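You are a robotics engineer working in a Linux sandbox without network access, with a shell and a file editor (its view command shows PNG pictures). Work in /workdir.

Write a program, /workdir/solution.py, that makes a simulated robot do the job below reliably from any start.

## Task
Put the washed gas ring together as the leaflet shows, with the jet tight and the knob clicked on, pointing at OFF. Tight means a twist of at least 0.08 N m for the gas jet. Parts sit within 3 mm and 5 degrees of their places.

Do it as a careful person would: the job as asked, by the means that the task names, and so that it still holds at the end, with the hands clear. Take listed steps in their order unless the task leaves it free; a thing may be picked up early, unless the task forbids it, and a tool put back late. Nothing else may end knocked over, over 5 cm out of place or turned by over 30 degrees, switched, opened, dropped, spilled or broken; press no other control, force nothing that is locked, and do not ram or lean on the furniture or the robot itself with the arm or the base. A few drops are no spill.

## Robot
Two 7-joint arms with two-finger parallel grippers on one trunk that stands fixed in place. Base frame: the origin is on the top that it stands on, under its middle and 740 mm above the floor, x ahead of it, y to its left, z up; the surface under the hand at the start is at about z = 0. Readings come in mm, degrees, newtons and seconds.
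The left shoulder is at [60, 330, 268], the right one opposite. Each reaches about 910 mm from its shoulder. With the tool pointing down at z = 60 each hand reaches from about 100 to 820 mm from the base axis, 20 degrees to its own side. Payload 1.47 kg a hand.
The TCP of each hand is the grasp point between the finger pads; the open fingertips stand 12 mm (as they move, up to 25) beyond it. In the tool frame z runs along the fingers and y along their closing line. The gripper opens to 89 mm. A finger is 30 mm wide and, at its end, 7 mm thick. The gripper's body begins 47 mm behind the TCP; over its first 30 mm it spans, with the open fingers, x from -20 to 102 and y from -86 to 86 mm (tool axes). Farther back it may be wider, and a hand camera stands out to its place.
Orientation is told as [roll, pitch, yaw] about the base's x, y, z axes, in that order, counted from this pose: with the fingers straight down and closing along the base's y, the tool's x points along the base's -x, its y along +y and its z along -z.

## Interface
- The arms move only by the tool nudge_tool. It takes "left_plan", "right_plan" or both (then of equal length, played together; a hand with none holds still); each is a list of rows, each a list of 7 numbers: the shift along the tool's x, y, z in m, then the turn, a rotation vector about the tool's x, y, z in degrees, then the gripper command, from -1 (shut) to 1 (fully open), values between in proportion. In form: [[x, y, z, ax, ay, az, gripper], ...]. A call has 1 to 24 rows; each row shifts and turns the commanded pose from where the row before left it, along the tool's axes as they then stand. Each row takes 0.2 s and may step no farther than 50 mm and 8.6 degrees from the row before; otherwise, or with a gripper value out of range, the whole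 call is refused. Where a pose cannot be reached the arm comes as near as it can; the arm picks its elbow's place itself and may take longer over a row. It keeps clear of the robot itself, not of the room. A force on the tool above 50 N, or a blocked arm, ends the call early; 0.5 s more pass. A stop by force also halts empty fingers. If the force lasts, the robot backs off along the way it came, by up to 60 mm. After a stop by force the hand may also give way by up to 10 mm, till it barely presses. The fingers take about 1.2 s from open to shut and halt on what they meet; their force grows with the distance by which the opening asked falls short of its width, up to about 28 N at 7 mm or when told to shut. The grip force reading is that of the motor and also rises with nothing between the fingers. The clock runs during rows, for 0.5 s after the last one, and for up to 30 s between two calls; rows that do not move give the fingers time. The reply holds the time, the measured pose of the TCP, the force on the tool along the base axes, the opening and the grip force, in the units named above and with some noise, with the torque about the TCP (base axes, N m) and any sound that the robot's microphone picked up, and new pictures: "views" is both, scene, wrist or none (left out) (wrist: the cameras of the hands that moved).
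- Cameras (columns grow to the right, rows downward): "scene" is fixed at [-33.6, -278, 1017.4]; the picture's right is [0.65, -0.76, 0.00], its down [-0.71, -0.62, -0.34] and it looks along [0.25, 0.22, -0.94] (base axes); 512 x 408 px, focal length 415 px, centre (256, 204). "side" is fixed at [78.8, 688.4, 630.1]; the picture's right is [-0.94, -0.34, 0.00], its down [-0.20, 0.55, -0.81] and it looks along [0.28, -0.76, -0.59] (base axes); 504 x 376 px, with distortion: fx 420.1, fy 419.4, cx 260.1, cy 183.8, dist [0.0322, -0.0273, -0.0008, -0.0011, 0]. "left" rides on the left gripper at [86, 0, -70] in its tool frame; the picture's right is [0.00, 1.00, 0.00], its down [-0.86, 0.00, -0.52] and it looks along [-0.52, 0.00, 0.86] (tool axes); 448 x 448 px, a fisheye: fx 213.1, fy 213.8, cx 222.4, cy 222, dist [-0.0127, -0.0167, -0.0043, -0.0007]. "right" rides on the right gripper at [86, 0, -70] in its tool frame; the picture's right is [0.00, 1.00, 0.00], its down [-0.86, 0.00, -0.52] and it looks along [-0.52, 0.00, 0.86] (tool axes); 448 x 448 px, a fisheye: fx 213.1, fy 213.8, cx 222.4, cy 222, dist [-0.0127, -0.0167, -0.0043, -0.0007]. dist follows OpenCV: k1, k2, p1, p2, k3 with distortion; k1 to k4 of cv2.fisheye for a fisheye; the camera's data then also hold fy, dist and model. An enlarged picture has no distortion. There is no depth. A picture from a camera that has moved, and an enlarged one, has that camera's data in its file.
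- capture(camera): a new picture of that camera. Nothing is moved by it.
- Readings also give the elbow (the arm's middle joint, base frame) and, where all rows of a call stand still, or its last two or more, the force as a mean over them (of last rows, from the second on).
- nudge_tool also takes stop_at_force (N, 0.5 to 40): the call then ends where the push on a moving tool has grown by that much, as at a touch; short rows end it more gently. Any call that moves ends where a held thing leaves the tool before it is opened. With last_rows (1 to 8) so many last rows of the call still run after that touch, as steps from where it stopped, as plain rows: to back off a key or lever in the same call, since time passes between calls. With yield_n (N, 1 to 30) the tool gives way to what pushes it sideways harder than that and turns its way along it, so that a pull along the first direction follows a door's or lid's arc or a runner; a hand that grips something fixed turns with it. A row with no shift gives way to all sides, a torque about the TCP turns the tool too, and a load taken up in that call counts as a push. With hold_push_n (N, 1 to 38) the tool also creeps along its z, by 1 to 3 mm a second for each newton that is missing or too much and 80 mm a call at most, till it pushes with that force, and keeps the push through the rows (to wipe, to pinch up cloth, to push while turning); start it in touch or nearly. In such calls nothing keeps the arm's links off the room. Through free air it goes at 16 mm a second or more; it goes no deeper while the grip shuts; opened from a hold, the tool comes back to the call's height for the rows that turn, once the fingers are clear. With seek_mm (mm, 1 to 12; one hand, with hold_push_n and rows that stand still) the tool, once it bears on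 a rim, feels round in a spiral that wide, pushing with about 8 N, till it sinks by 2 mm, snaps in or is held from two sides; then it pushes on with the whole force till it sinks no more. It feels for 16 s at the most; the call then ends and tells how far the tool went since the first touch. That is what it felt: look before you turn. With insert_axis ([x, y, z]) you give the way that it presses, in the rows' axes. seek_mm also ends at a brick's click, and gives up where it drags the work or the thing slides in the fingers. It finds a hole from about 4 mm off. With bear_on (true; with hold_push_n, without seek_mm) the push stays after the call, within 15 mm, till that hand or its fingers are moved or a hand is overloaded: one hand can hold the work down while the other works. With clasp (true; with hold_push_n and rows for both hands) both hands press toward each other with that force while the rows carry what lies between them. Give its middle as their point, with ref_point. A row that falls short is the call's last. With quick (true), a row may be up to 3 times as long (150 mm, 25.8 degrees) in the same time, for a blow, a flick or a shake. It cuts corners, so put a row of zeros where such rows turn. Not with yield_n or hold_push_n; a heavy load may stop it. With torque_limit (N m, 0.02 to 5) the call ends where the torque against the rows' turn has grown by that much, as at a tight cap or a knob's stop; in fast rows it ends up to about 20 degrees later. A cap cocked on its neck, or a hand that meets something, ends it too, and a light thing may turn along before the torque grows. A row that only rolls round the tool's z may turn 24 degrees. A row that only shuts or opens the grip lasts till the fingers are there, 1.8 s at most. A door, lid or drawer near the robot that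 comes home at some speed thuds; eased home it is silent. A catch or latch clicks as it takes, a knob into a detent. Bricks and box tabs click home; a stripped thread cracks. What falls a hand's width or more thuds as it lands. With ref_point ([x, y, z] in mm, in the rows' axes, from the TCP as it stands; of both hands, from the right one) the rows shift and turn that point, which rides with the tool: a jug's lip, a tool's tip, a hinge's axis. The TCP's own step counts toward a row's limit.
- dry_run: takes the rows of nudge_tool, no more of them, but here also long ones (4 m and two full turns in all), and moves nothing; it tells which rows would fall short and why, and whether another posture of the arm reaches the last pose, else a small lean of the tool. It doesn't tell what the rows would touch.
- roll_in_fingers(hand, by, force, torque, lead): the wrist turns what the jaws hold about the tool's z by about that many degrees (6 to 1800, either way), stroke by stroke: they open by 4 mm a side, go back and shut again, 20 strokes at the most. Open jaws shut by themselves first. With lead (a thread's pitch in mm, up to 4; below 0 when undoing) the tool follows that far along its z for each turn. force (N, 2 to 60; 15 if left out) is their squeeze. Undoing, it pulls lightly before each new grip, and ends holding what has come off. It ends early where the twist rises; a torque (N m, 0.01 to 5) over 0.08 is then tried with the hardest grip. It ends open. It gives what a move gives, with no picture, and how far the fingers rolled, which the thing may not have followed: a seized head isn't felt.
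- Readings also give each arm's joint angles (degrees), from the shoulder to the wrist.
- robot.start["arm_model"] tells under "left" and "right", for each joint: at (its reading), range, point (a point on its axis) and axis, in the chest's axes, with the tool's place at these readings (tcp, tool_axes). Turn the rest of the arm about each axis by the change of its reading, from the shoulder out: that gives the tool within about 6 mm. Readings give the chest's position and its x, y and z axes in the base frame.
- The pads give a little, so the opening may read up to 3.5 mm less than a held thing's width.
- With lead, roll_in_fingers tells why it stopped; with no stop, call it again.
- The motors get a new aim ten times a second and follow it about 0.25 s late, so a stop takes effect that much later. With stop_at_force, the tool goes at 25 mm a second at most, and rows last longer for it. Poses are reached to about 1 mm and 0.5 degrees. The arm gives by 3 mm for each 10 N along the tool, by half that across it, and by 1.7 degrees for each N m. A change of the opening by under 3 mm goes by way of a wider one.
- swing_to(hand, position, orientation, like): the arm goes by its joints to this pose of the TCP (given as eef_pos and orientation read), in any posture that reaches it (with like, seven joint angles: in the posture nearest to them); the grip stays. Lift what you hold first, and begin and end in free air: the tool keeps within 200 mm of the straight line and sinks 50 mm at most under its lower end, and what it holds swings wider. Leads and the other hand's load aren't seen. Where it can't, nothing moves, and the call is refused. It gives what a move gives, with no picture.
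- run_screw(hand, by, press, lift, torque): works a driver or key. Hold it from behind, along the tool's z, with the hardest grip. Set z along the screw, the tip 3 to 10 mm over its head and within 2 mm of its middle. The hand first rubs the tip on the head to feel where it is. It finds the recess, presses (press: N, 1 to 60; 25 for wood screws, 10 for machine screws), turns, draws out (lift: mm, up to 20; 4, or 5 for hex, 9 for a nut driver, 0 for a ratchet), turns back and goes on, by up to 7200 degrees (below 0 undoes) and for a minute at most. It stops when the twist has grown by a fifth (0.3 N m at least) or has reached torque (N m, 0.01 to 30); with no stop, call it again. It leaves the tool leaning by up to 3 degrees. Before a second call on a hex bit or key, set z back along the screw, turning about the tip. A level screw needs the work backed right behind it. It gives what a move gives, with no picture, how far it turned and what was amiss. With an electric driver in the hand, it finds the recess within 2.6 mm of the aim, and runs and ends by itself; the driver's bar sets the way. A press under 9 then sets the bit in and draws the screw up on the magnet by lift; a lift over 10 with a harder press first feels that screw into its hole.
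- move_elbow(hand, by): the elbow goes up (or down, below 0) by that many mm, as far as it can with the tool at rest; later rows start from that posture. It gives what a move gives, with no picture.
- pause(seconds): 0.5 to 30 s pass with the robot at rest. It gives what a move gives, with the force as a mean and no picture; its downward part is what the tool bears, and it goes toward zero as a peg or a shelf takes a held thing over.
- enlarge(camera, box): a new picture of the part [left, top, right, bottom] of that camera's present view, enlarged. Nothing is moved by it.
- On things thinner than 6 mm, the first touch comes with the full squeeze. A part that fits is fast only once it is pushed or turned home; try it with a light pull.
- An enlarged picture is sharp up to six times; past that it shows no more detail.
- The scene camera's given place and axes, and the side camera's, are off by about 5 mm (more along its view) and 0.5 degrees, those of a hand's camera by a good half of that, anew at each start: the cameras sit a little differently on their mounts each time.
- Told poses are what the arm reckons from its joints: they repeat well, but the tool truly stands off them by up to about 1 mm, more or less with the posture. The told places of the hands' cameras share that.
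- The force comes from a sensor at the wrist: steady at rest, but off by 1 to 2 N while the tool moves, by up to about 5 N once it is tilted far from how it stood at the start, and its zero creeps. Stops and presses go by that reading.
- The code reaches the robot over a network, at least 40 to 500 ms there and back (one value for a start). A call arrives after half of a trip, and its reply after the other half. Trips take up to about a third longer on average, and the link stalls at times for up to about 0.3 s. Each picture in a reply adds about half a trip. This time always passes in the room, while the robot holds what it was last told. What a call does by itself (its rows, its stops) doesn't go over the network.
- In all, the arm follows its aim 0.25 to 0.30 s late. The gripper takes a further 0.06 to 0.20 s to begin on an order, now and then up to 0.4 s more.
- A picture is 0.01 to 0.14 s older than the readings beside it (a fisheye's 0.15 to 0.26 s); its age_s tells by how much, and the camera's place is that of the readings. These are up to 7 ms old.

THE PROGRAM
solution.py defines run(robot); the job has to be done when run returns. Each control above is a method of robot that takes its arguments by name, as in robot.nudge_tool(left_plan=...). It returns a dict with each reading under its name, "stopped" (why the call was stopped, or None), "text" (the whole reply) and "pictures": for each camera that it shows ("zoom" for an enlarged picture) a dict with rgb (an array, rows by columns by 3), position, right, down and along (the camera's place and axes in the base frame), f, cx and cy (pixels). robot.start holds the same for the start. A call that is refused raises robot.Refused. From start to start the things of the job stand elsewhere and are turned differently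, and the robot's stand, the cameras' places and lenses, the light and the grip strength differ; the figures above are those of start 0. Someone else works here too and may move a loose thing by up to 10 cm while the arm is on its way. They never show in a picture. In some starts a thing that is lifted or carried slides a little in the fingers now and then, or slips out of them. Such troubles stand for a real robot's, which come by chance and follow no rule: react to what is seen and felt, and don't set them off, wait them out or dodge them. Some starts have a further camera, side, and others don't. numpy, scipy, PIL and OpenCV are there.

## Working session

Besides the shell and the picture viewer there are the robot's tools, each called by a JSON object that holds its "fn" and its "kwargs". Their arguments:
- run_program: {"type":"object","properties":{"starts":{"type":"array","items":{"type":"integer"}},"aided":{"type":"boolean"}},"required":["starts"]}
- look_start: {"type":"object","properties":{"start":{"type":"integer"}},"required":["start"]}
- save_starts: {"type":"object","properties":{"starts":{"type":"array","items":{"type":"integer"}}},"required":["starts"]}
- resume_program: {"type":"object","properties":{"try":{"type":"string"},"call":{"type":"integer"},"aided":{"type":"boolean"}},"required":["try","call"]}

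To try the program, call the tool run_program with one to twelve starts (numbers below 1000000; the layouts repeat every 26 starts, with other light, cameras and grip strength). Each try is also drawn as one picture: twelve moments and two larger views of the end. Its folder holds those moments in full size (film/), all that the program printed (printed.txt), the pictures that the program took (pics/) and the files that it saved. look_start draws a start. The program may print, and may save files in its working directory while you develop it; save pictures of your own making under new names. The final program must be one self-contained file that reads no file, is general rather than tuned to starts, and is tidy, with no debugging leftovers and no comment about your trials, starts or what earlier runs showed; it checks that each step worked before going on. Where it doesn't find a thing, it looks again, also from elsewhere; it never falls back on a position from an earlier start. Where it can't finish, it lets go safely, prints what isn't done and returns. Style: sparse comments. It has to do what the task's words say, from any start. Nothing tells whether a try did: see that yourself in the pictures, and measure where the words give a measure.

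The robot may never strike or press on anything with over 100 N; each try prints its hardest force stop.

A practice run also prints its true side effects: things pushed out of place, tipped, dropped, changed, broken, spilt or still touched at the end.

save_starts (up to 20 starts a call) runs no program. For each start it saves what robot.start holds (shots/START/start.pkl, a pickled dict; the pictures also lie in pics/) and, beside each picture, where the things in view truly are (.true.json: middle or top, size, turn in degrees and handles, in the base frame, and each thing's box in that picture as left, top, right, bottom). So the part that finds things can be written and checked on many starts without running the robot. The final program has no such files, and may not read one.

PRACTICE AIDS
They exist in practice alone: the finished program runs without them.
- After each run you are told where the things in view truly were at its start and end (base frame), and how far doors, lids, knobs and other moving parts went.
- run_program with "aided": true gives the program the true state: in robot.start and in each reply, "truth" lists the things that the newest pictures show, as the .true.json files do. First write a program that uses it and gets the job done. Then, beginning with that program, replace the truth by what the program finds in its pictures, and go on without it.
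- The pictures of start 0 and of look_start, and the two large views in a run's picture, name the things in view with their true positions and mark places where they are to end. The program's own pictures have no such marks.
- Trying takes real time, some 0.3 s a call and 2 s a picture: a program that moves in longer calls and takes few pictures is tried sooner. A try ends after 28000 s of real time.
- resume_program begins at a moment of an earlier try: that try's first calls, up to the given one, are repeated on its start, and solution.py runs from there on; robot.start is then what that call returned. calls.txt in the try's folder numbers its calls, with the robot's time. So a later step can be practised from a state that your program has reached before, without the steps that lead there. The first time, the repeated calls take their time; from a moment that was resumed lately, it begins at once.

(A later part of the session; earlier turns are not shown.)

```bash
cd /workdir && cat src/a_geometry.py src/b_shapes.py
```

```text
"""Puts the gas ring together. Lengths are in mm and angles in degrees; poses are 4 x 4 matrices."""
import re
from collections import namedtuple
from contextlib import suppress
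from functools import cached_property, lru_cache
from itertools import product

import cv2
import numpy as np
from scipy.ndimage import gaussian_filter1d, map_coordinates, maximum_filter1d
from scipy.optimize import least_squares
from scipy.spatial import cKDTree
from scipy.spatial.transform import Rotation


class Trouble(Exception):
    """A step did not work and may be tried again."""


class OutOfReach(Trouble):
    """An arm fell short without touching anything."""


class Hopeless(Exception):
    """There is no use in trying again."""


# ---------------------------------------------------------------- geometry

DOWN = np.diag([-1.0, 1.0, -1.0, 1.0])


def shift(x=0.0, y=0.0, z=0.0):
    pose = np.eye(4)
    pose[:3, 3] = x, y, z
    return pose


def turn(x=0.0, y=0.0, z=0.0):
    pose = np.eye(4)
    pose[:3, :3] = Rotation.from_rotvec([x, y, z], degrees=True).as_matrix()
    return pose


def twist(six):
    return shift(*six[:3]) @ turn(*six[3:])


def untwist(pose):
    return np.r_[pose[:3, 3], Rotation.from_matrix(pose[:3, :3]).as_rotvec(degrees=True)]


def inverse(pose):
    return np.linalg.inv(pose)


def carry(pose, points):
    return np.asarray(points, float) @ pose[:3, :3].T + pose[:3, 3]


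def bearing(vector):
    return np.degrees(np.arctan2(vector[1], vector[0]))


def wrap(angle):
    return (angle + 180) % 360 - 180


def tilt(pose):
    return np.degrees(np.arccos(np.clip(pose[2, 2], -1, 1)))


def apart(a, b):
    """Level distance between two poses."""
    return np.linalg.norm(a[:2, 3] - b[:2, 3])


def level(pose, z=None):
    return shift(*pose[:2, 3], pose[2, 3] if z is None else z) @ turn(z=bearing(pose[:2, 0]))


def grid(low, high, step):
    axes = [np.linspace(a, b, int(np.ceil((b - a) / step)) + 1) for a, b in zip(low, high)]
    return np.stack(np.meshgrid(*axes, indexing="ij"), -1).reshape(-1, len(axes))


def lowest(shape, pose):
    return (shape.hull @ pose[2, :3]).min() + pose[2, 3]


class Shape:
    """A rigid thing: the edges that a camera can see and the solids that it fills."""

    def __init__(self, name, colour="black"):
        self.name, self.colour = name, colour
        self.points = self.tangents = self.hull = np.zeros((0, 3))
        self.boxes, self.lathes, self.walls = [], [], []

    def add(self, points, tangents, at, shown=True):
        self.hull = np.r_[self.hull, carry(at, points)]
        if shown:
            self.points = np.r_[self.points, carry(at, points)]
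            self.tangents = np.r_[self.tangents, tangents @ at[:3, :3].T]
        return self

    def line(self, corners, at=np.eye(4), step=2.0, closed=True):
        corners = np.array(corners, float)
        for a, b in zip(corners if closed else corners[:-1], np.roll(corners, -1, 0)):
            length = np.linalg.norm(b - a)
            n = max(1, int(length / step))
            self.add(a + np.outer((np.arange(n) + 1) / (n + 1), b - a), np.tile((b - a) / length, (n, 1)), at)
        return self

    def rectangle(self, x0, x1, y0, y1, z, **options):
        return self.line([(x0, y0, z), (x1, y0, z), (x1, y1, z), (x0, y1, z)], **options)

    def circle(self, r, z, at=np.eye(4), shown=True):
        a = np.linspace(0, 2 * np.pi, int(24 + 1.5 * r), endpoint=False)
        return self.add(np.c_[r * np.cos(a), r * np.sin(a), z + 0 * a], np.c_[-np.sin(a), np.cos(a), 0 * a], at, shown)

    def lathe(self, profile, at=np.eye(4), plain=()):
        """A solid of revolution; every corner of the (r, z) profile but the plain ones is an edge."""
        for i, (a, b) in enumerate(zip(profile, np.roll(profile, -1, 0))):
            for k, (r, z) in enumerate(np.linspace(a, b, int(np.hypot(*(b - a)) / 4) + 1, endpoint=False)):
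                if r > 0:
                    self.circle(r, z, at, k == 0 and i not in plain)
            if abs(b[1] - a[1]) > 4 and a[0] > 0:
                self.walls.append((at[:3, 3], np.array(a), b))
        corners = np.round(np.array(profile) * 10).astype(np.int32)
        mask = np.zeros(corners.max(0)[::-1] + 2, np.uint8)
        self.lathes.append((at[:3, 3], cv2.fillPoly(mask, [corners], 1) > 0))
        return self

    def box(self, low, high, at=np.eye(4), step=4.0):
        self.boxes.append((inverse(at), np.array(low, float), np.array(high, float)))
        points = grid(low, high, step)
        return self.add(points[np.any((points == low) | (points == high), 1)], None, at, shown=False)

    def join(self, other, at):
        self.boxes += [(into @ inverse(at), low, high) for into, low, high in other.boxes]
        return self.add(other.points, other.tangents, at)

    def edges(self, eye):
        """Points and tangents of the edges, with the outlines that round walls show to an eye at this place."""
        points, tangents = [self.points], [self.tangents]
        for origin, a, b in self.walls:
            (x, y, z), (dr, dz) = eye - origin, b - a
            cosine = (a[0] + (z - a[1]) * dr / dz) / (np.hypot(x, y) + 1e-6)
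            for side in (1, -1) if abs(cosine) < 0.9 else ():
                angle = np.arctan2(y, x) + side * np.arccos(cosine)
                plane = np.array([[np.cos(angle), np.sin(angle), 0], [0, 0, 1]])
                line = np.linspace(a, b, int(abs(dz) / 1.5) + 2)[1:-1] + (0.15, 0)
                points.append(origin + line @ plane)
                tangents.append(np.tile((b - a) @ plane / np.hypot(dr, dz), (len(line), 1)))
        return np.concatenate(points), np.concatenate(tangents)

    def solid(self, points):
        inside = np.zeros(points.shape[:-1], bool)
        for into, low, high in self.boxes:
            local = carry(into, points)
            inside |= np.all((local > low) & (local < high), -1)
        for origin, mask in self.lathes:
            local = (points - origin) * 10
            r, z = np.hypot(local[..., 0], local[..., 1]).round(), local[..., 2].round()
            inside |= mask[np.clip(z, -1, len(mask) - 1).astype(int), np.minimum(r, mask.shape[1] - 1).astype(int)]
        return inside


# ---------------------------------------------------------------- the things

class Part(Shape):
    """A shape with what it takes to spot it: a colour, and a face at height `top` with an outline."""

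    def __init__(self, name, colour, top, turns=(0,), spin=0):
        super().__init__(name, colour)
        self.top, self.turns, self.spin = top, turns, spin
        self.outline = Shape(name)
        self.face = np.zeros((0, 3))

    @cached_property
    def middle(self):
        return (self.hull.min(0) + self.hull.max(0)) / 2

    @cached_property
    def size(self):
        return np.linalg.norm(self.hull - self.middle, axis=1).max()

    def attitudes(self, step):
        """Poses in all orientations, about `step` apart, with the middle over the origin and the lowest point at 0."""
        for lean in range(0, 181, step):
            count = max(1, round(360 / step * np.sin(np.radians(lean))))
            for azimuth, spin in product(np.arange(count) * 360 / count, range(0, max(self.spin, 1), step)):
                pose = turn(z=azimuth) @ turn(y=lean) @ turn(z=spin) @ shift(*-self.middle)
                yield shift(z=-lowest(self, pose)) @ pose

    def round_face(self, inner, outer, *rims):
        points = grid([-outer] * 2, [outer] * 2, outer / 14)
        r = np.linalg.norm(points, axis=1)
        points = points[(r >= inner) & (r <= outer)]
        self.face = np.c_[points, np.full(len(points), self.top)]
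        for r in rims:
            self.outline.circle(r, self.top)
        return self

    def square_face(self, x0, x1, y0, y1):
        self.face = grid([x0 + 2, y0 + 2, self.top], [x1 - 2, y1 - 2, self.top], (y1 - y0) / 12 + 2)
        self.outline.rectangle(x0, x1, y0, y1, self.top)
        return self


SOCKETS = [turn(z=a) @ shift(92, 0, 58) @ turn(z=180) for a in (45, -45, 135, -135)]
SPINDLE = shift(-112, 0, 58)
SLOTS = [shift(x, -20, 12) @ turn(z=90) for x in (-69, -23, 23, 69)]
SAG = shift(z=-0.5) @ turn(y=1)  # how a support stands in a socket


def make_body():
    """Its origin lies on the table under the stud; x runs from the spindle to OFF."""
    body = Part("gas ring body", "steel", 58, range(-180, 180, 3)).square_face(-142, 98, -102, 102)
    body.rectangle(-142, 98, -102, 102, 57.7, step=8).box((-141, -101, 0), (97, 101, 57), step=8)
    for at in SOCKETS:
        body.rectangle(-12.5, 12.5, -9.5, 9.5, 18, at=at, step=3).rectangle(-9.5, 9.5, -6.5, 6.5, 18, at=at)
        body.outline.rectangle(-9.5, 9.5, -6.5, 6.5, 18, at=at, step=1)
        body.box((-12.5, -9.5, 0), (12.5, 9.5, 18), at)
        for x, y in grid([-12.5, -9.5], [12.5, 9.5], 30):
            body.line([(x, y, 0), (x, y, 18)], at, 3, closed=False)
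    body.lathe([(0, 58), (20, 58), (20, 62.5), (18.5, 64), (3, 64), (3, 72.7), (2, 74), (0, 74)], plain=(1, 4))
    body.lathe([(0, 0), (3.5, 0), (3.5, 13), (2.5, 14), (0, 14)], SPINDLE, plain=(1,))
    body.outline.circle(19.5, 63).circle(3, 72, shift(-112))
    strokes = [(-118.6, -107.3, y) for y in (24.5, 26.8, 29.2, 31.5, 36.5, 38.85)]
    strokes += [(-86.3, -77.5, y) for y in (2.1, 0.35, -5.7, -7.5)] + [(-117.1, -109, y) for y in (-24.05, -25.75)]
    for x0, x1, y in strokes:
        body.line([(x0, y, 58.2), (x1, y, 58.2)], closed=False)
    for x, y in ((-77.5, 2.1), (-77.5, -5.7), (-117.1, -24.05)):
        body.line([(x, y, 58.2), (x, y - 6.4, 58.2)], closed=False)
    return body


def make_holder(filled):
    holder = Part("draining holder", "blue", 12, range(-180, 180, 4)).square_face(-90, 90, -34, 34)
    holder.rectangle(-89.7, 89.7, -33.7, 33.7, 11.7, step=4).box((-89, -33, 0), (89, 33, 11.5), step=8)
    for at in SLOTS:
        holder.rectangle(-12.5, 12.5, -9.5, 9.5, 20, at=at).box((-12.5, -9.5, 0), (12.5, 9.5, 20), at)
    for at in filled:
        holder.join(SUPPORT, at)
    return holder


def make_support():
    """Its origin is the foot of its post; its arm points along x."""
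    support = Part("pot support", "black", 70, range(-180, 180, 5), spin=360).square_face(-8, 54, -5, 5)
    side = [(-8, 0), (-8, 70), (54, 70), (54, 63), (8, 51), (8, 0)]
    for y in (-5, 5):
        support.line([(x, y, z) for x, z in side])
    for x, z in side[:4] + side[5:]:
        support.line([(x, -5, z), (x, 5, z)], step=0.8, closed=False)
    support.box((-8, -5, 0), (8, 5, 70)).box((0, -5, 63), (54, 5, 70))
    return support.box((0, -5, 0), (47, 5, 6.5), shift(8, 0, 51) @ turn(y=-14.6))


def make_knob():
    """Its white mark points along x."""
    knob = Part("gas knob", "red", 12, spin=180).round_face(0, 15, 18)
    knob.lathe([(0, 10), (4, 10), (4, 0), (18, 0), (18, 10.5), (16.5, 12), (0, 12)], plain=(1,))
    knob.rectangle(3, 15, -1.3, 1.3, 25.2, step=0.5).rectangle(-16.8, 16.8, -5.6, 5.6, 23.8)
    for y in (-5.8, 5.8):
        knob.line([(-15, y, 12), (15, y, 12)], closed=False)
    return knob.box((-16.8, -5.6, 10), (16.8, 5.6, 24))


BODY, SUPPORT, KNOB = make_body(), make_support(), make_knob()
HOLDER = make_holder([])
STAND = Shape("leaflet stand", None).box((0, -245, -4), (340, 265, 0), shift(120) @ turn(y=-53.9), step=10)
DISH = Part("spill dish", "black", 19).round_face(30, 66, 69.4).lathe(
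    [(20.5, 0), (64.5, 0), (69.4, 19), (65.8, 19), (61, 4), (20.5, 2.2)], plain=(0, 1))
JET = Part("gas jet", "brass", 15).round_face(0, 7, 8.7).lathe(
    [(0, 10), (3.3, 10), (3.3, 0), (8.8, 0), (8.6, 15), (4, 19), (0.9, 19), (0, 19)], plain=(1,))
TUBE = Part("mixing tube", "steel", 30).round_face(10.8, 13.2, 14, 9.8).lathe(
    [(9.8, 1.2), (11, 0), (13, 0), (14, 1), (14, 29), (13, 30), (11, 30), (9.8, 28.8)])
HEAD = Part("burner head", "steel", 13).round_face(24, 49, 51.8).lathe(
    [(14.6, 0), (20, 0), (20, 8), (51.8, 8), (51.8, 12.8), (38.5, 12.8), (38.5, 17.6), (37, 19), (35.3, 18.6),
     (35.1, 12.8), (20, 12.8), (20, 23), (19, 24), (9, 23.8), (9, 20), (14.6, 20)], plain=(14, 15))
RING = Part("flame ring", "brass", 12).round_face(42, 50, 51.8, 39.5).lathe(
    [(39.1, 0.8), (52, 0.2), (51.8, 12), (40, 12), (39.1, 11)])
COVER = Part("ring cover", "black", 12).round_face(38, 52, 54, 35.5).lathe(
    [(35, 0), (38.5, 0), (38.5, 5.3), (54.1, 5.3), (54.1, 10.5), (52.5, 12.3), (36.6, 13), (35.1, 11.4)])
CROWN = Part("inner crown", "brass", 16).round_face(14.5, 23, 25, 12.5).lathe(
    [(12, 6), (21, 6), (21, 0), (25, 0), (25, 15.6), (24.5, 16), (13, 16), (12, 15)])
CAP = Part("flame cap", "black", 13).round_face(0, 24, 26.8).lathe(
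    [(0, 0), (11.5, 0), (11.5, 7.3), (26.9, 7.3), (26.6, 13.5), (0, 15)])
```

```bash
cd /workdir && cat src/c_vision.py
```

```text
# ---------------------------------------------------------------- vision

Match = namedtuple("Match", "view points normals targets weights")
Fit = namedtuple("Fit", "pose score count matches")
RAY = np.cumsum(np.minimum(0.7 * 1.25 ** np.arange(44), 4.0))


class View:
    """A picture with its camera. `hiding` lists (shape, pose) pairs that may cover things in it."""

    def __init__(self, picture, pose=None, hiding=()):
        told = np.column_stack([picture[k] for k in ("right", "down", "along", "position")])
        self.pose = np.r_[told, [[0, 0, 0, 1]]] if pose is None else pose
        self.focal = np.array([picture["f"], picture.get("fy", picture["f"])])
        self.centre = np.array([picture["cx"], picture["cy"]])
        self.model, self.dist = picture.get("model"), picture.get("dist")
        self.rgb = cv2.GaussianBlur(picture["rgb"].astype(np.float32), (0, 0), 0.7)
        self.size = np.array(self.rgb.shape[1::-1])
        self.hiding = list(hiding)

    def project(self, points, camera=None):
        local = carry(inverse(self.pose if camera is None else camera), points)
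        r = np.maximum(np.hypot(local[..., 0], local[..., 1]), 1e-9)
        angle = np.minimum(np.arctan2(r, local[..., 2]), 1.45)
        if self.model == "fisheye":
            spread = angle * (1 + sum(k * angle ** (2 * i + 2) for i, k in enumerate(self.dist)))
        else:
            spread = np.tan(angle)
        return self.centre + self.focal * local[..., :2] * (spread / r)[..., None] - 0.5

    def framed(self, pixels, border=3):
        inside = np.all((pixels > border) & (pixels < self.size - border), -1)
        if self.model == "fisheye":
            inside &= np.linalg.norm(pixels - self.centre, axis=-1) < self.focal[0]
        return inside

    def sees(self, points, hiding=()):
        seen = self.framed(self.project(points))
        way = self.pose[:3, 3] - points[seen]
        distance = np.linalg.norm(way, axis=1, keepdims=True)
        rays = points[seen, None] + (way / distance)[:, None] * RAY[:, None]
        hidden = np.zeros(rays.shape[:2], bool)
        for shape, pose in [*self.hiding, *hiding]:
            hidden |= shape.solid(carry(inverse(pose), rays))
        seen[seen] = ~(hidden & (RAY < distance - 25)).any(1)
        return seen

    def edges(self, shape, pose):
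        """The shape's edge points that are in sight, with their pixels and their normals in the picture."""
        points, tangents = shape.edges(carry(inverse(pose), self.pose[:3, 3]))
        seen = self.sees(carry(pose, points), [(shape, pose)])
        pixels = self.project(carry(pose, points[seen]))
        along = self.project(carry(pose, points[seen] + 0.1 * tangents[seen])) - pixels
        return points[seen], pixels, along[:, ::-1] * [1, -1] / (np.linalg.norm(along, axis=1, keepdims=True) + 1e-9)

    def colours(self, pixels):
        at = [pixels[..., 1], pixels[..., 0]]
        return np.stack([map_coordinates(self.rgb[..., c], at, order=1, mode="nearest") for c in range(3)], -1)

    def scale(self, point):
        """Pixels to a mm at this point."""
        pixels = self.project(point + np.array([[0, 0, 0], [1, 0, 0], [0, 1, 0.0]]))
        return np.linalg.norm(pixels[1:] - pixels[0], axis=1).max()


def edge_peaks(view, pixels, normals, reach):
    """Places and strengths of the picture's edges along each normal."""
    offsets = np.arange(-reach - 2, reach + 3.0)
    along = normals[:, None, ::-1] * [1, -1]
    lines = pixels[:, None] + offsets[:, None] * normals[:, None]
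    profile = sum(view.colours(lines + k * along) for k in (-1.2, 0, 1.2)) / 3
    slope = np.linalg.norm(profile[:, 2:] - profile[:, :-2], axis=-1)
    before, here, after = slope[:, :-2], slope[:, 1:-1], slope[:, 2:]
    peak = (here > before) & (here >= after)
    places = offsets[2:-2] + peak * 0.5 * (before - after) / np.minimum(before - 2 * here + after, -1e-6)
    contrast = here / (gaussian_filter1d(profile.sum(-1), 3, axis=1)[:, 2:-2] + 60)
    return places, peak * contrast ** 2 / (contrast ** 2 + 0.025 ** 2)


def best_slide(normals, strengths, reach):
    """The shift in the picture that lays most model edges on picture edges."""
    energy = gaussian_filter1d(strengths, 1.0, axis=1)
    slides = grid([-reach] * 2, [reach] * 2, max(1.0, reach / 20))
    slides = slides[np.linalg.norm(slides, axis=1) <= reach]
    columns = np.round(slides @ normals.T).astype(int) + reach
    return slides[energy[np.arange(len(normals)), columns].sum(1).argmax()]


def fit(views, shape, pose, freedom, reach=3.0):
    """Lays the shape's edges on the pictures. `freedom` is how far the pose may be off, axis by axis."""
    start, freedom, change = pose, np.array(freedom, float), np.zeros(6)
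    for stage, span in enumerate((reach, 1.2, 0.7)):
        found = []
        for view in views:
            points, pixels, normals = view.edges(shape, pose)
            if len(points) < 12:
                continue
            moved = [view.project(carry(start @ twist(change + 0.01 * e), points)) for e in np.eye(6)]
            slopes = np.einsum("kni,ni->nk", np.array(moved) - pixels, normals) / 0.01
            scale = view.scale(carry(pose, points.mean(0)))
            width = int(np.clip(span * scale, 3, 70))
            places, strengths = edge_peaks(view, pixels, normals, width)
            first = normals @ best_slide(normals, strengths, width) if stage == 0 else np.zeros(len(points))
            found.append([view, points, pixels, normals, slopes, places, strengths, first, width, scale])
        if not found:
            return Fit(pose, 0.0, 0, [])
        for part in (0.25, 0.2, 0.16, 0.12, 0.1, 0.08, 0.06, 0.0):
            matrix, vector, matches = np.diag(freedom ** -2), -change * freedom ** -2, []
            for view, points, pixels, normals, slopes, places, strengths, guess, width, scale in found:
                pull = strengths * np.exp(-0.5 * ((places - guess[:, None]) / max(part * width, 0.8, 0.2 * scale)) ** 2)
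                target = (pull * places).sum(1) / (pull.sum(1) + 1e-9)
                weight = np.minimum(pull.sum(1), 1)
                matrix += slopes.T @ (slopes * weight[:, None]) / 4
                vector += slopes.T @ (weight * target) / 4
                matches.append(Match(view, points, normals, (normals * pixels).sum(1) + target, weight))
            step = np.linalg.solve(matrix, vector)
            for item in found:
                item[7] = item[4] @ step
        change += step
        pose = start @ twist(change)
    weights = np.concatenate([m.weights for m in matches])
    return Fit(pose, weights.mean(), len(weights), matches)


def likeness(rgb, colour):
    """How well pixels go with a colour's name, from 0 to 1."""
    def over(value, limit, softness):
        return 0.5 + 0.5 * np.tanh((value - limit) / softness)

    r, g, b = np.moveaxis(np.log(rgb + 4), -1, 0)
    red, blue = r - g, b - g
    if colour == "brass":
        return over(-blue, 0.48, 0.1) * over(-red, -0.6, 0.1)
    if colour == "red":
        return over(red + blue, 0.3, 0.1) * over(red, 0.35, 0.1)
    if colour == "blue":
        return over(blue - red, 0.3, 0.1)
    if colour == "wood":
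        return over(red - blue, 0.2, 0.05) * over(blue, -0.58, 0.05) * over(-red - blue, -0.25, 0.05)
    grey = over(blue - red, -0.28, 0.08) * over(red - blue, -0.25, 0.08)
    if colour == "black":
        return grey * over(-g, -np.log(105), 0.25)
    return grey * over(g, np.log(58), 0.2)


def flatten(view, points, cell, colour, even=0.0):
    """On a level grid of points: the direction of edges (two channels) and the likeness to a colour, less `even`."""
    pixels = view.project(points).astype(np.float32)
    blur = 0.4 * cell * view.scale(points.mean((0, 1)))
    source = cv2.GaussianBlur(view.rgb, (0, 0), blur) if blur > 0.5 else view.rgb
    rgb = cv2.remap(source, pixels, None, cv2.INTER_LINEAR, borderMode=cv2.BORDER_REPLICATE)
    gx, gy = (cv2.Sobel(np.log(rgb + 20), -1, *order) / 8 for order in ((1, 0), (0, 1)))
    power = (gx ** 2 + gy ** 2).sum(-1) + 0.04 ** 2
    fields = [(gx ** 2 - gy ** 2).sum(-1) / power, 2 * (gx * gy).sum(-1) / power, likeness(rgb, colour) - even]
    return (np.dstack(fields) * view.framed(pixels)[..., None]).astype(np.float32)


def find(view, part, centre, radius, z=0.0, turns=None, most=3):
    """Likely poses of an upright part that stands at height z near the centre, best first, with their scores."""
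    size = np.abs(part.outline.points[:, :2]).max() * 1.45
    cell = max(size / 70, 0.7 / view.scale(np.r_[centre[:2], z]), radius / 350, 0.4)
    half, inner = int((radius + size) / cell), int(size / cell) + 1
    steps = np.arange(-half, half + 1) * cell
    x, y = np.meshgrid(centre[0] + steps, centre[1] + steps)
    fields = cv2.split(flatten(view, np.dstack([x, y, np.full_like(x, z + part.top)]), cell, part.colour))

    def sweep(field, points, weights):
        kernel = np.zeros((2 * inner + 1,) * 2, np.float32)
        at = np.round(points[:, :2] / cell).astype(int) + inner
        np.add.at(kernel, (at[:, 1], at[:, 0]), weights / len(points))
        return cv2.filter2D(field, -1, kernel, borderType=cv2.BORDER_CONSTANT)

    near = np.hypot(x - centre[0], y - centre[1]) <= radius
    found = []
    for yaw in part.turns if turns is None else turns:
        rim, tangents = carry(turn(z=yaw), part.outline.points), carry(turn(z=yaw), part.outline.tangents)
        twice = 2 * np.arctan2(tangents[:, 1], tangents[:, 0])
        edges = sweep(fields[0], rim, -np.cos(twice)) + sweep(fields[1], rim, -np.sin(twice))
        score = np.maximum(edges, 0) * sweep(fields[2], carry(turn(z=yaw), part.face), 1.0) * near
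        for _ in range(most):
            row, column = np.unravel_index(score.argmax(), score.shape)
            found.append((score[row, column], shift(x[row, column], y[row, column], z) @ turn(z=yaw)))
            cv2.circle(score, (int(column), int(row)), inner // 3 + 2, 0, -1)
    best = []
    for score, pose in sorted(found, key=lambda item: -item[0]):
        if score > 0.08 and all(apart(pose, other) > size / 4 or pose[:2, 0] @ other[:2, 0] < 0 for _, other in best):
            best.append((score, pose))
    return best[:most]


class Plan(View):
    """A view redrawn from straight above, with pixels of `cell` mm at the centre's height, as evidence for a part."""

    def __init__(self, view, part, centre, radius, cell):
        self.part, self.cell, self.reach = part, cell, int(1.25 * part.size / cell) + 4
        n, eye = int(radius / cell) + self.reach, view.pose[:3, 3]
        self.pose, self.size, self.model, self.hiding = shift(*eye) @ DOWN, np.full(2, 2 * n + 1), None, []
        self.focal = np.full(2, (eye[2] - centre[2]) / cell)
        self.centre = n + 0.5 + (centre[:2] - eye[:2]) * (1, -1) / cell
        offsets = np.dstack(np.meshgrid(np.arange(n, -n - 1, -1) * cell, np.arange(-n, n + 1) * cell))
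        self.offsets = offsets[self.reach:-self.reach, self.reach:-self.reach]
        fields = flatten(view, centre + offsets @ np.eye(2, 3), cell, part.colour, 0.5)
        grain, tone = fields[..., :2], fields[..., 2]
        for shape, pose in view.hiding:
            points = carry(pose, shape.hull)
            points = points[points[:, 2] < eye[2] - 40]
            hides = self.paint(self.project(points[points[:, 2] > centre[2]]), 12 / cell)
            tone[hides] = np.maximum(tone[hides], 0)
            if shape.colour in (part.colour, None):
                same = self.paint(self.project(points), 12 / cell)
                tone[same] = np.minimum(tone[same], 0)
            if len(shape.points) and len(points):
                grain[self.paint(self.edges(shape, pose)[1], 4)] *= 0.2
        self.fields = fields

    def paint(self, pixels, width):
        mask = np.zeros(self.size, np.uint8)
        column, row = pixels[self.framed(pixels, 1)].round().astype(int).T
        mask[row, column] = 1
        return cv2.dilate(mask, np.ones((int(width) | 1,) * 2, np.uint8)) > 0

    def evidence(self, pose):
        """How much speaks for the part in this pose, shifted by each of the offsets."""
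        def cells(pixels):
            return tuple(np.clip(pixels.round().astype(int) - self.size // 2 + self.reach, 0, 2 * self.reach).T[::-1])

        _, pixels, normals = self.edges(self.part, pose)
        kernel = np.zeros((2 * self.reach + 1, 2 * self.reach + 1, 3), np.float32)
        twice = 2 * np.arctan2(normals[:, 1], normals[:, 0])
        kernel[..., :2][cells(pixels)] = np.c_[np.cos(twice), np.sin(twice)]
        body = np.zeros(kernel.shape[:2], np.uint8)
        body[cells(self.project(carry(pose, self.part.hull)))] = 1
        body = cv2.morphologyEx(body, cv2.MORPH_CLOSE, np.ones((int(5 / self.cell) | 1,) * 2, np.uint8))
        fringe = cv2.dilate(body, np.ones((7, 7), np.uint8)) - body
        kernel[..., 2] = 0.2 * (body - fringe * (body.sum() / fringe.sum()))
        return cv2.matchTemplate(self.fields, kernel, cv2.TM_CCORR) * self.cell / self.part.size


def best_offset(plans, pose, allowed=1):
    score = allowed * np.mean([plan.evidence(pose) for plan in plans], 0)
    best = np.unravel_index(score.argmax(), score.shape)
    return score[best], shift(*plans[0].offsets[best])


def climb(views, part, pose):
    """Turns, raises and shifts the pose for as long as the evidence for it grows."""
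    plans = [Plan(view, part, carry(pose, part.middle), 12, max(part.size / 24, 0.6)) for view in views]
    score, offset = best_offset(plans, pose)
    for step in (12, 12, 12, 6, 6, 3):
        for move in np.r_[np.eye(6)[2:], -np.eye(6)[2:]] * step * (0, 0, 0.4, 1, 1, 1):
            middle = shift(*carry(pose, part.middle))
            other = middle @ twist(move) @ inverse(middle) @ pose
            if (found := best_offset(plans, other))[0] > score:
                (score, offset), pose = found, other
    return score, offset @ pose


def differ(part, a, b):
    """Whether two poses of a part are far apart or unlike."""
    change = inverse(a) @ b
    angle = np.linalg.norm(untwist(change)[3:]) if part.spin else tilt(change)
    return angle > 40 or np.linalg.norm(carry(change, part.middle) - part.middle) > 25


def rummage(views, part, centre, radius, terrain, most=8):
    """(evidence, pose) pairs, best first, for a part that may lie any way up on the table or on the terrain."""
    found, distinct = [], []
    for floor in (0, 30, 60, 85, 110):
        middle = np.r_[centre[:2], floor + 12]
        plans = [Plan(view, part, middle, radius, max(part.size / 20, radius / 140, 0.7)) for view in views]
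        allowed = np.linalg.norm(plans[0].offsets, axis=-1) <= radius
        if floor:
            shelf = cKDTree(terrain[np.abs(terrain[:, 2] - floor) < 12, :2])
            allowed &= shelf.query(centre[:2] + plans[0].offsets)[0] < 8 + part.size / 3
        for pose in part.attitudes(30) if allowed.any() else ():
            pose = shift(*centre[:2], floor) @ pose
            score, offset = best_offset(plans, pose, allowed)
            found.append((score, offset @ pose))
    for _, pose in sorted(found, key=lambda item: -item[0]):
        if len(distinct) < most and all(differ(part, pose, other) for other in distinct):
            distinct.append(pose)
    return sorted((climb(views, part, pose) for pose in distinct), key=lambda item: -item[0])


def settle(views, part, guesses):
    """The poses, best first, in which the part can be laid well on the pictures, starting from the guesses."""
    rated = []
    for pose in guesses:
        for reach in (5, 2):
            found = fit(views, part, pose, (4, 4, 4, 8, 8, 8), reach)
            pose = found.pose
        plans = [Plan(view, part, carry(pose, part.middle), 0, max(part.size / 40, 0.5)) for view in views]
        rating = found.score * best_offset(plans, pose)[0]
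        if found.score > 0.45 and rating > 2.2:
            rated.append((rating, shift(z=max(-lowest(part, pose), 0)) @ right_way_up(part, pose)))
    return [pose for _, pose in sorted(rated, key=lambda item: -item[0])]


def right_way_up(part, pose):
    """The tube and the flame ring are the same either way up."""
    if part in (TUBE, RING) and tilt(pose) > 90:
        return pose @ shift(z=2 * part.middle[2]) @ turn(x=180)
    return pose


def turned_to_mark(view, pose):
    """The knob's pose with x along its white mark."""
    poses = [pose @ turn(z=yaw) for yaw in range(0, 360, 3)]
    lines = np.array([carry(each, grid([5, 0, 25], [14, 0, 25], 1)) for each in poses])
    whiteness = np.percentile(view.colours(view.project(lines)).min(-1), 25, axis=1)
    return poses[gaussian_filter1d(whiteness, 1.5, mode="wrap").argmax()]


def spot(view, part, centre, radius, z=0.0):
    """The fits of an upright part near the centre, each scored by outline, colour and edges."""
    fits = []
    for score, pose in find(view, part, centre, radius, z):
        if part is KNOB:
            pose = turned_to_mark(view, pose)
        found = fit([view], part, pose, (3, 3, 0.01, 0.01, 0.01, 3), 3)
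        fits.append(found._replace(score=found.score * score ** 0.3))
    return fits


def calibrate(fits, body):
    """What to add to the hand camera's place, and the body's pose, from views all round the body."""
    matches = [match for found in fits for match in found.matches]
    leeway = np.r_[[4, 4, 6, 0.4, 0.4, 0.4], [50, 50, 0.3, 0.1, 0.1, 10], ([0.2] * 3 + [0.03] * 3) * len(matches)]

    def misses(x):
        pose, out = body @ twist(x[6:12]), [x / leeway]
        for m, own in zip(matches, x[12:].reshape(-1, 6)):
            pixels = m.view.project(carry(pose, m.points), m.view.pose @ twist(x[:6] + own))
            miss = ((pixels * m.normals).sum(1) - m.targets) * np.sqrt(m.weights)
            out.append(miss / (1 + miss ** 2) ** 0.25)
        return np.concatenate(out)

    x = least_squares(misses, np.zeros(len(leeway)), method="lm").x
    return twist(x[:6]), level(body @ twist(x[6:12]), 0)
```

```bash
cd /workdir && cat src/d_arm.py; cat z_debug.py
```

```text
# ---------------------------------------------------------------- the arms

FULL_OPENING = 89.0
PARKING = {"left": (410, 40), "right": (390, -95)}


def tip_depth(opening):
    """How far the fingertips stand beyond the TCP."""
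    return np.sqrt(55 ** 2 - ((opening - 18) / 2) ** 2) - 30


@lru_cache(256)
def hand_shape(opening, with_camera=False):
    hand, half, tip = Shape("hand"), opening / 2, tip_depth(opening)
    for side in (np.eye(4), turn(z=180)):
        hand.box((-15.5, half, tip - 40), (15.5, half + 6.5, tip), side, 15)
        hand.box((-9, half, tip - 40), (9, half + 13, tip - 8), side, 15)
        hand.box((-15, half, -50), (15, half + 22, tip - 38), side, 15)
        hand.box((-14, half, -80), (14, 54 + 0.38 * opening, tip - 52), side, 15)
    hand.box((-28, -52, -85), (28, 52, -47), step=20).box((-38, -52, -260), (38, 52, -85), step=20)
    if with_camera:
        hand.box((-57, -18, -260), (0, 18, -84), step=20).box((0, -20, -260), (112, 20, -66), step=20)
        hand.box((-70, -70, -300), (70, 70, -200), step=35)
    return hand


def clearance(hand, tools, points):
    """The least distance, up to 20, between the points and the hand at any of these poses; below 0 inside it."""
    least = 20.0
    for tool in tools:
        local = carry(inverse(tool), points)
        local = local[np.all((local > hand.hull.min(0) - least) & (local < hand.hull.max(0) + least), 1)]
        for into, low, high in hand.boxes:
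            beyond = np.abs(carry(into, local) - (low + high) / 2) - (high - low) / 2
            beyond = beyond[np.all(beyond < least, 1)]
            distance = np.linalg.norm(np.maximum(beyond, 0), axis=1) + np.minimum(beyond.max(1), 0)
            least = distance.min(initial=least)
        if least < 0:
            break
    return least


def enlarged(robot, camera, whole, points):
    """The enlarged picture of a camera that takes in the points; `whole` is that camera's full view."""
    pixels = whole.project(points)
    low, high = pixels.min(0), pixels.max(0)
    if whole.model == "fisheye":
        low, high = np.clip(low, 65, 380), np.clip(high, 65, 380)
    half = np.maximum((high - low) / 2, whole.size / 12)
    middle = np.clip((low + high) / 2, half, whole.size - half)
    box = np.r_[np.maximum(middle - half, 0), np.minimum(middle + half, whole.size)]
    return robot.enlarge(camera=camera, box=[int(v) for v in box])["pictures"]["zoom"]


class Arm:
    def __init__(self, robot, side, readings):
        self.robot, self.side, self.readings = robot, side, readings
        model = robot.start["arm_model"][side]
        chest = np.array(robot.start["chest axes"]).T
        self.shoulder = np.array(robot.start["chest position"]) + chest @ model["point"][0]
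        self.wrist_sense = np.sign(np.dot(model["axis"][6], model["tool_axes"][2]))
        self.camera = View(robot.start["pictures"][side])
        self.lens = inverse(self.pose) @ self.camera.pose
        self.posture = [float(angle) for angle in self.read("joint angles")]
        self.calibrated = self.parked = False
        self.asked, self.heard = FULL_OPENING, []
        self.aim, self.doubt = self.pose, np.eye(6) * 0.01

    def read(self, name):
        return np.array(self.readings[f"{self.side}_{name}"], float)

    @property
    def pose(self):
        pose = shift(*self.read("eef_pos"))
        pose[:3, :3] = Rotation.from_euler("xyz", self.read("orientation"), degrees=True).as_matrix()
        return pose @ DOWN

    @property
    def width(self):
        return float(self.read("grip_width"))

    @property
    def wound(self):
        """How far the wrist is turned; it can't pass through 0 or 360."""
        return 180 - self.wrist_sense * self.read("joint angles")[6]

    def polar(self, pose):
        """Radius, heading and height about the arm's base, then wrist turn (0 to 360), pitch and roll."""
        out = pose[:3, 3] - self.shoulder
        roll, pitch, yaw = Rotation.from_matrix((pose @ DOWN)[:3, :3]).as_euler("xyz", degrees=True)
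        return np.array([np.hypot(*out[:2]), bearing(out), pose[2, 3], (yaw - bearing(out)) % 360, pitch, roll])

    def unpolar(self, values):
        radius, heading, z, wrist, pitch, roll = values
        place = shift(*self.shoulder[:2], z) @ turn(z=heading) @ shift(radius)
        return place @ turn(z=wrist) @ turn(y=pitch) @ turn(x=roll) @ DOWN

    def strain(self, pose):
        """A rough cost of holding this pose; infinite where the arm surely can't."""
        span = np.linalg.norm(carry(pose, [0, 0, -247]) - self.shoulder)
        wound = abs(self.polar(pose)[3] - 180)
        if not 160 < span < 715 or wound > 172:
            return np.inf
        sideways = (turn(z=-self.polar(pose)[1]) @ pose)[1, 2]
        return max(0, 250 - span) / 20 + max(0, span - 640) / 20 + max(0, wound - 140) / 10 + 6 * sideways ** 2

    def effort(self, pose):
        return self.strain(pose) + abs(self.polar(pose)[3] - self.wound) / 200

    def ends(self, goal):
        here, there = self.polar(self.aim), self.polar(goal)
        here[3] = self.wound + wrap(here[3] - self.wound)
        return here, there

    def low_route(self, goal, load, obstacles):
        """Poses on which the hand and its load (points about the TCP) just clear what lies under them."""
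        here, there = self.ends(goal)
        n = int(max(apart(self.aim, goal) / 25, np.abs(there - here)[3:].max() / 15, 1))
        way = np.linspace(here, there, n + 1)
        ground = np.zeros((500, 500), np.float32)
        np.maximum.at(ground, tuple((obstacles[:, :2] // 5).astype(int).T), obstacles[:, 2])
        ground = cv2.dilate(np.roll(ground, 250, (0, 1)), cv2.getStructuringElement(cv2.MORPH_ELLIPSE, (7, 7)))
        moving = np.r_[load, hand_shape(self.width, True).hull]
        for values in way:
            points = carry(self.unpolar(values), moving)
            values[2] += 8 + (ground[tuple((points[:, :2] // 5).astype(int).T + 250)] - points[:, 2]).max()
        way[:, 2] = maximum_filter1d(way[:, 2], 3)
        way[-1, 2] = max(way[-1, 2], there[2])
        return [*map(self.unpolar, way), goal]

    def route(self, goal, height):
        """Poses that lead up, round the arm's base with the wrist within its range, and down to the goal."""
        here, there = self.ends(goal)
        if np.all(np.abs(there - here)[[0, 1, 3]] < (25, 4, 12)):
            return [goal]
        ends = [np.r_[end[:2], max(end[2], height, 280 * self.parked), end[3:]] for end in (here, there)]
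        lifts = [np.r_[end[:2], min(end[2] + 50, top[2]), end[3:]] for end, top in zip((here, there), ends)]
        for end in ends:  # well within reach, and ahead of the robot's post and other arm
            end[0] = np.clip(end[0], 200, 620)
            end[1] = max(end[1], -78) if self.side == "left" else min(end[1], 78)
        n = int(np.ceil(np.max(np.abs(ends[1] - ends[0])[[1, 3]] / (25, 60)) + 1e-6))
        way = [lifts[0], *(ends[0] + (ends[1] - ends[0]) * k / n for k in range(n + 1)), lifts[1]]
        return [*map(self.unpolar, way), goal]

    def rows(self, poses, step=45.0, angle=8.0):
        rows, here = [], self.aim
        command = float(np.clip(2 * self.asked / FULL_OPENING - 1, -1, 1))
        for goal in poses:
            change = untwist(inverse(here) @ goal)
            n = int(np.ceil(max(np.linalg.norm(change[:3]) / step, np.linalg.norm(change[3:]) / angle, 1e-6)))
            for k in range(n):
                along = carry(turn(*-change[3:] * k / n), change[:3] / n)
                rows.append([*map(float, along / 1000), *map(float, change[3:] / n), command])
            here = goal
        return rows

    def can_follow(self, poses):
        some = [poses[k] for k in np.unique(np.linspace(0, len(poses) - 1, 24).round().astype(int))]
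        reply = self.robot.dry_run(**{f"{self.side}_plan": self.rows(some, 1e4, 1e4)})
        return "short" not in reply["text"]

    def note(self, reply, slack=None):
        """Takes in a reply. Rows go on from the commanded pose, which is not told, so a Kalman filter follows it."""
        self.readings.update(reply)
        self.heard += re.findall(r"heard: (.*)", reply["text"])
        miss = np.r_[self.pose[:3, 3] - self.aim[:3, 3], untwist(self.pose @ inverse(self.aim))[3:]]
        lever = np.eye(6)
        lever[:3, 3:] = np.radians(np.cross(self.pose[:3, 3], np.eye(3)))
        doubt = lever @ self.doubt @ lever.T + np.diag([0.08] * 3 + [0.01] * 3) ** 2
        if slack is not None:
            doubt[:3, :3] += slack
        noise = np.diag([0.35] * 3 + [0.25] * 3) ** 2
        if miss @ np.linalg.solve(doubt + noise, miss) > 40:
            doubt += np.eye(6) * 1e4
        gain = doubt @ inverse(doubt + noise)
        step = gain @ miss
        self.aim = shift(*self.aim[:3, 3] + step[:3]) @ turn(*step[3:]) @ shift(*-self.aim[:3, 3]) @ self.aim
        self.doubt = inverse(lever) @ (doubt - gain @ doubt) @ inverse(lever).T
        return reply["stopped"]

    def play(self, rows, **options):
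        """Runs the rows and tells why they were stopped, if they were."""
        for first in range(0, len(rows), 24):
            reply = self.robot.nudge_tool(**{f"{self.side}_plan": rows[first:first + 24]}, **options)
            way = -self.aim[:3, 3]
            for row in rows[first:first + 24]:
                self.aim = self.aim @ twist(np.multiply(row[:6], [1000] * 3 + [1] * 3))
            way += self.aim[:3, 3]
            slack = np.eye(3) * 100 if "hold_push_n" in options else np.outer(way, way) * bool(reply["stopped"])
            if self.note(reply, slack) or "out of reach" in reply["text"]:
                return reply["stopped"]
        return None

    def still(self, count=1):
        return self.rows([self.aim]) * count

    def follow(self, poses, step=45.0):
        for way in (poses, poses[-1:]):
            stopped = self.play(self.rows(way, step) + self.still())
            miss = untwist(inverse(self.pose) @ poses[-1])
            distance, angle = np.linalg.norm(miss.reshape(2, 3), axis=1)
            if stopped:
                raise Trouble(f"the {self.side} arm was stopped ({stopped})")
            if distance < 2.5 and angle < 2:
                return
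            if distance > 15:
                break
        raise OutOfReach(f"the {self.side} arm cannot reach its aim")

    def swing(self, goal):
        """Goes by the joints, and into the arm's usual posture."""
        roll_pitch_yaw = Rotation.from_matrix((goal @ DOWN)[:3, :3]).as_euler("xyz", degrees=True)
        try:
            reply = self.robot.swing_to(hand=self.side, position=goal[:3, 3].tolist(),
                                        orientation=roll_pitch_yaw.tolist(), like=self.posture)
        except self.robot.Refused:
            raise OutOfReach(f"the {self.side} arm cannot reach its aim") from None
        self.aim, self.doubt = goal, np.eye(6) * 0.01
        if self.note(reply, np.eye(3)):
            raise Trouble(f"the {self.side} arm was stopped ({reply['stopped']})")

    def travel(self, goal, height, way=None):
        """Goes this way or over the height; failing that, with the elbow raised, and failing that, by the joints."""
        way, self.parked = way or self.route(goal, height), False
        with suppress(OutOfReach):
            return self.follow(way)
        self.raise_elbow()
        if self.can_follow(way := self.route(goal, height)):
            with suppress(OutOfReach):
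                return self.follow(way)
        self.follow([shift(z=max(height + 60 - self.aim[2, 3], 0)) @ self.aim])
        self.swing(shift(z=max(height + 60 - goal[2, 3], 0)) @ goal)
        self.follow([goal])

    def feel(self, goal, force, step=4.0):
        """Goes to the goal slowly and tells whether it touched something on the way."""
        return self.play(self.rows([goal], step), stop_at_force=force)

    def push(self, force, **options):
        """Bears straight down with this force."""
        axis = [float(v) for v in -self.aim[2, :3]]
        return self.play(self.still(8), hold_push_n=force, insert_axis=axis, **options)

    def rise(self, by, step=45.0):
        return self.play(self.rows([shift(z=by) @ self.aim], step))

    def grip(self, opening):
        self.asked = float(np.clip(opening, 0, FULL_OPENING))
        self.play(self.still())

    def raise_elbow(self):
        self.note(self.robot.move_elbow(hand=self.side, by=300))

    def look(self, points):
        """An enlarged view of the points from the hand's camera."""
        self.camera.pose = self.pose @ self.lens
        picture = enlarged(self.robot, self.side, self.camera, points)
        return View(picture, self.camera.pose, [(hand_shape(self.width), self.pose)])

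    def park(self):
        """Takes the hand out of the scene camera's way and the other arm's."""
        if not self.parked:
            self.raise_elbow()
            self.travel(self.unpolar([*PARKING[self.side], 340, np.clip(self.wound, 40, 320), 0, 0]), 280)
            self.parked = True


# ================= DEBUG (not part of the final program)
import time as _time, traceback as _tb, pickle as _pickle
np.set_printoptions(suppress=True, precision=2, linewidth=200)
_LOG = []
_TRUTH = []
_N = [0]
_J = [None]


def _log(*a):
    t = _J[0].arms[0].readings.get("t", 0) if _J[0] else 0
    with open("log.txt", "a") as f:
        print(f"[{_N[0]:3d} {t:6.1f}]", *a, file=f)


class _Robot:
    def __init__(self, robot):
        self._r, self.start, self.Refused = robot, robot.start, robot.Refused

    def __getattr__(self, name):
        def call(**k):
            r = getattr(self._r, name)(**k)
            _N[0] += 1
            for t in r.get('truth') or []:
                _TRUTH.append((_N[0], t))
            opts = {a: b for a, b in k.items() if "plan" not in a}
            side = "left" if "left_plan" in k or k.get("hand") == "left" else "right"
            if name == "dry_run":
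                if "short" in r["text"]:
                    _log("   dry_run", side, r["text"][:230].replace("\n", " "))
            elif name not in ("enlarge", "capture"):
                extra = [l for l in r["text"].split("\n") if not re.match(r"(left_|right_|chest|t:|left joints|right joints)", l)]
                _log("  ", name, side[0], len(k.get(side + "_plan", [])), opts or "", np.array(r[side + "_eef_pos"]), np.array(r[side + "_orientation"]), "F", np.array(r[side + "_contact_force"]),
                     "T", np.array(r[side + "_wrist_torque"]), "w", r[side + "_grip_width"], "E", int(r[side + "_elbow"][2]), "|", " ".join(extra)[:400])
            return r
        return call


def _overlay(view, shape, pose, name):
    im = cv2.resize((255 * (view.rgb / 255) ** 0.7).astype(np.uint8), None, fx=1.5, fy=1.5, interpolation=cv2.INTER_CUBIC)
    pass
    for u in view.edges(shape, pose)[1]:
        cv2.circle(im, tuple(np.round(((u + .5) * 1.5 - .5) * 8).astype(int)), 7, (0, 255, 0), -1, cv2.LINE_AA, 3)
    cv2.imwrite(name, im[:, :, ::-1], [cv2.IMWRITE_JPEG_QUALITY, 88])


_fit0 = fit


def fit(views, shape, pose, freedom, reach=3.0):
    import sys
    f = _fit0(views, shape, pose, freedom, reach)
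    who = sys._getframe(1).f_code.co_name
    if who not in ("spot", "settle", "<listcomp>", "<genexpr>", "calibrate") and not (who == "inspect_load" and (sys._getframe(1).f_locals["drop"] or sys._getframe(1).f_locals["swing"])):
        j = _J[0]
        rel = untwist(inverse(j.body.pose) @ f.pose) if j.body.pose is not None else ""
        _log(f" FIT {who} {shape.name} score {f.score:.2f} n {f.count} change(tool)", (lambda d: np.r_[j.arm.pose[:3, :3].T @ (f.pose[:3, 3] - pose[:3, 3]), j.arm.pose[:3, :3].T @ pose[:3, :3] @ d[3:]])(untwist(inverse(pose) @ f.pose)), "in body", rel)
        tag = f"f{_N[0]:03d}_{who}_{shape.name.split()[-1]}"
        _overlay(views[0], shape, f.pose, tag + ".jpg")
        v = views[0]
        _pickle.dump(dict(rgb=v.rgb.astype(np.float16), pose=v.pose, focal=v.focal, centre=v.centre, tool=j.arm.pose, width=j.arm.width, start=pose, end=f.pose, name=shape.name, body=j.body.pose,
                          hiding=[(s.name, p) for s, p in v.hiding]), open(tag + ".pkl", "wb"))
    return f


def _wrap(cls, name):
    old = getattr(cls, name)

    def new(self, *a, **k):
        def show(x):
            if isinstance(x, Thing):
                return x.part.name + ("" if x.pose is None else str(untwist(x.pose)))
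            if isinstance(x, Step):
                return x.part.name
            if isinstance(x, Arm):
                return x.side
            if isinstance(x, np.ndarray) and x.shape == (4, 4):
                return str(untwist(x))
            if isinstance(x, list) and x and isinstance(x[0], Thing):
                return str([t.part.name for t in x])
            if isinstance(x, (bool, type(None), float, int)) or isinstance(x, np.ndarray) and x.size < 4:
                return str(x)
            return "."
        _log(">", name, *map(show, a))
        try:
            r = old(self, *a, **k)
        except Trouble as e:
            _log("! TROUBLE in", name, e)
            raise
        _log("<", name, *[show(x) for x in a if isinstance(x, Thing)], "=", show(r))
        return r
    setattr(cls, name, new)


for _n in "search calibrate take finish lower release tighten click_on fit_part choose recognise hand_views back_off set_down bring_out insert is_seated leave trace make_out".split():
    if hasattr(Job, _n):
        _wrap(Job, _n)
_wrap(Arm, 'swing')
_spot0 = spot


def spot(view, part, centre, radius, *a, **k):
    fits = _spot0(view, part, centre, radius, *a, **k)
    good = [f for f in fits if f.score > 0.28]
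    if good:
        _log("   spot", part.name, [(round(float(f.score), 2), untwist(f.pose)[[0, 1, 2, 5]].round().tolist()) for f in good])
    return fits


_note0 = Arm.note


def _note(self, reply, slack=None):
    before = self.aim
    r = _note0(self, reply, slack)
    _log("      aim: step", untwist(self.aim)[:3] - untwist(before)[:3], "miss", self.pose[:3, 3] - self.aim[:3, 3], untwist(self.pose @ inverse(self.aim))[3:])
    return r


Arm.note = _note
_init0 = Job.__init__


def _init(self, robot):
    _init0(self, robot)
    _J[0] = self


Job.__init__ = _init
_run0 = run


def run(robot):
    try:
        _run0(_Robot(robot))
    except Exception:
        _log(_tb.format_exc())
        print(_tb.format_exc()[-200:])


def _save(job, index):
    parents = {id(t): ("t", i) for i, t in enumerate(job.things)}
    parents.update({id(a): ("a", i) for i, a in enumerate(job.arms)})
    arms = [{k: (v.__dict__ if k == "camera" else v) for k, v in a.__dict__.items() if k not in ("robot", "readings")} for a in job.arms]
    things = [(t.local, parents.get(id(t.parent)), t.lost, t.grip and tuple(t.grip)) for t in job.things]
    _pickle.dump(dict(arms=arms, things=things, index=index, arm=job.arms.index(job.arm), n=_N[0], done=[job.things.index(t) for t in job.done],
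                      extra={k: v for k, v in job.__dict__.items() if k in ("bare", "shunned", "scene_fix")}), open(f"state{index:02d}_{_N[0]}.pkl", "wb"))


def _load(robot, path):
    d = _pickle.load(open(path, "rb"))
    class R:
        start = _pickle.load(open("/workdir/shots/16/start.pkl", "rb"))
    job, readings = Job(R), dict(robot.start)
    job.robot = robot
    job.__dict__.update(d["extra"])
    for a, state in zip(job.arms, d["arms"]):
        a.__dict__.update(state); a.robot, a.readings = robot, readings
        a.camera = View.__new__(View); a.camera.__dict__.update(state["camera"])
    job.arm = job.arms[d["arm"]]
    for t, (local, p, lost, grip) in zip(job.things, d["things"]):
        t.local, t.lost, t.grip, t.parent = local, lost, grip and Grip(*grip), p and (job.things if p[0] == "t" else job.arms)[p[1]]
    job.done = [job.things[i] for i in d["done"]]
    _J[0], _N[0] = job, d["n"]
    return job, d["index"]


_fit_part0 = Job.fit_part


def _fit_part(self, step):
    _save(self, len(self.done))
    return _fit_part0(self, step)


Job.fit_part = _fit_part
if "RESUME" in globals():
    def _run0(robot):
        job, index = _load(robot, RESUME)
        if "EXPERIMENT" in globals():
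            return EXPERIMENT(job)
        try:
            for step in LEAFLET[index:globals().get("UNTIL", 99)]:
                job.fit_part(step)
        except (Trouble, Hopeless) as e:
            print("Stopped", e)
        job.leave()


_settle0 = settle


def settle(views, part, guesses):
    r = _settle0(views, part, guesses)
    _log("      settle", [(round(tilt(p)), carry(p, part.middle).round().tolist()) for p in r[:3]])
    return r


_survey0 = Job.survey


def _survey(self, thing, centre, radius):
    n0 = _N[0]; t0 = _time.time()
    views, guesses = _survey0(self, thing, centre, radius)
    truth = list({tuple(t["centre"]): t for n, t in _TRUTH if n > n0 and t["name"] == thing.part.name}.values())
    _log("SURVEY", thing.part.name, np.array(centre), radius, len(views), f"{_time.time() - t0:.0f}s", "best", [(round(float(e), 1), carry(g, thing.part.middle).round().tolist()) for e, g in guesses[:2]], "truth", [(t["centre"], t.get("tilt", 0)) for t in truth if t["centre"][2] < 90 or t.get("tilt", 0) > 6 or len(truth) < 2])
    data = [dict(rgb=v.rgb.astype(np.float16), pose=v.pose, focal=v.focal, centre=v.centre, hiding=[(s.name, p) for s, p in v.hiding], width=89) for v in views]
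    _pickle.dump(dict(name=thing.part.name, centre=centre, radius=radius, views=data, truth=truth, guesses=guesses, body=self.body.pose), open(f"survey{_N[0]:03d}.pkl", "wb"))
    return views, guesses


Job.survey = _survey
_take0 = Job.take


def _take(self, thing, ways, points):
    r = _take0(self, thing, ways, points)
    if r:
        _log("   TOOK", thing.part.name, "w", thing.grip.width, "z", thing.grip.z, "tool tilt", round(tilt(self.arm.pose @ DOWN)), "part tilt", round(tilt(thing.pose)))
    return r


Job.take = _take
if "DROPS" in globals():
    import random as _random
    _bring0 = Job.bring
    _dropped = []

    def _bring(self, thing, goal):
        import sys
        arm, rng = self.arm, _random.Random(int(goal[0, 3] * 1000))
        if thing in _dropped or rng.random() > DROPS.get(thing.part.name.split()[-1], 0):
            return _bring0(self, thing, goal)
        _dropped.append(thing)
        rows = arm.rows(arm.low_route(goal, carry(thing.local, thing.part.hull), self.terrain(thing)))
        cut = max(rng.randrange(len(rows) // 3, len(rows)) - 2, 0)
        arm.asked = arm.width + 5
        arm.play([r if i < cut else r[:6] + [2 * arm.asked / 89 - 1] for i, r in enumerate(rows)][:cut + 4])
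        arm.play(arm.still(2))
        arm.rise(30)
        arm.grip(0)
        raise Trouble("DROPPED ON PURPOSE")

    Job.bring = _bring


_inspect0 = Job.inspect_load


def _inspect(self, thing):
    before = thing.pose
    r = _inspect0(self, thing)
    d = inverse(before) @ thing.pose
    if np.linalg.norm(d[:3, 3]) > 1.5 or tilt(d) > 2 or not r:
        _log("   SLID", thing.part.name, thing.pose[:3, 3] - before[:3, 3], round(tilt(d)), r)
    return r


Job.inspect_load = _inspect
```

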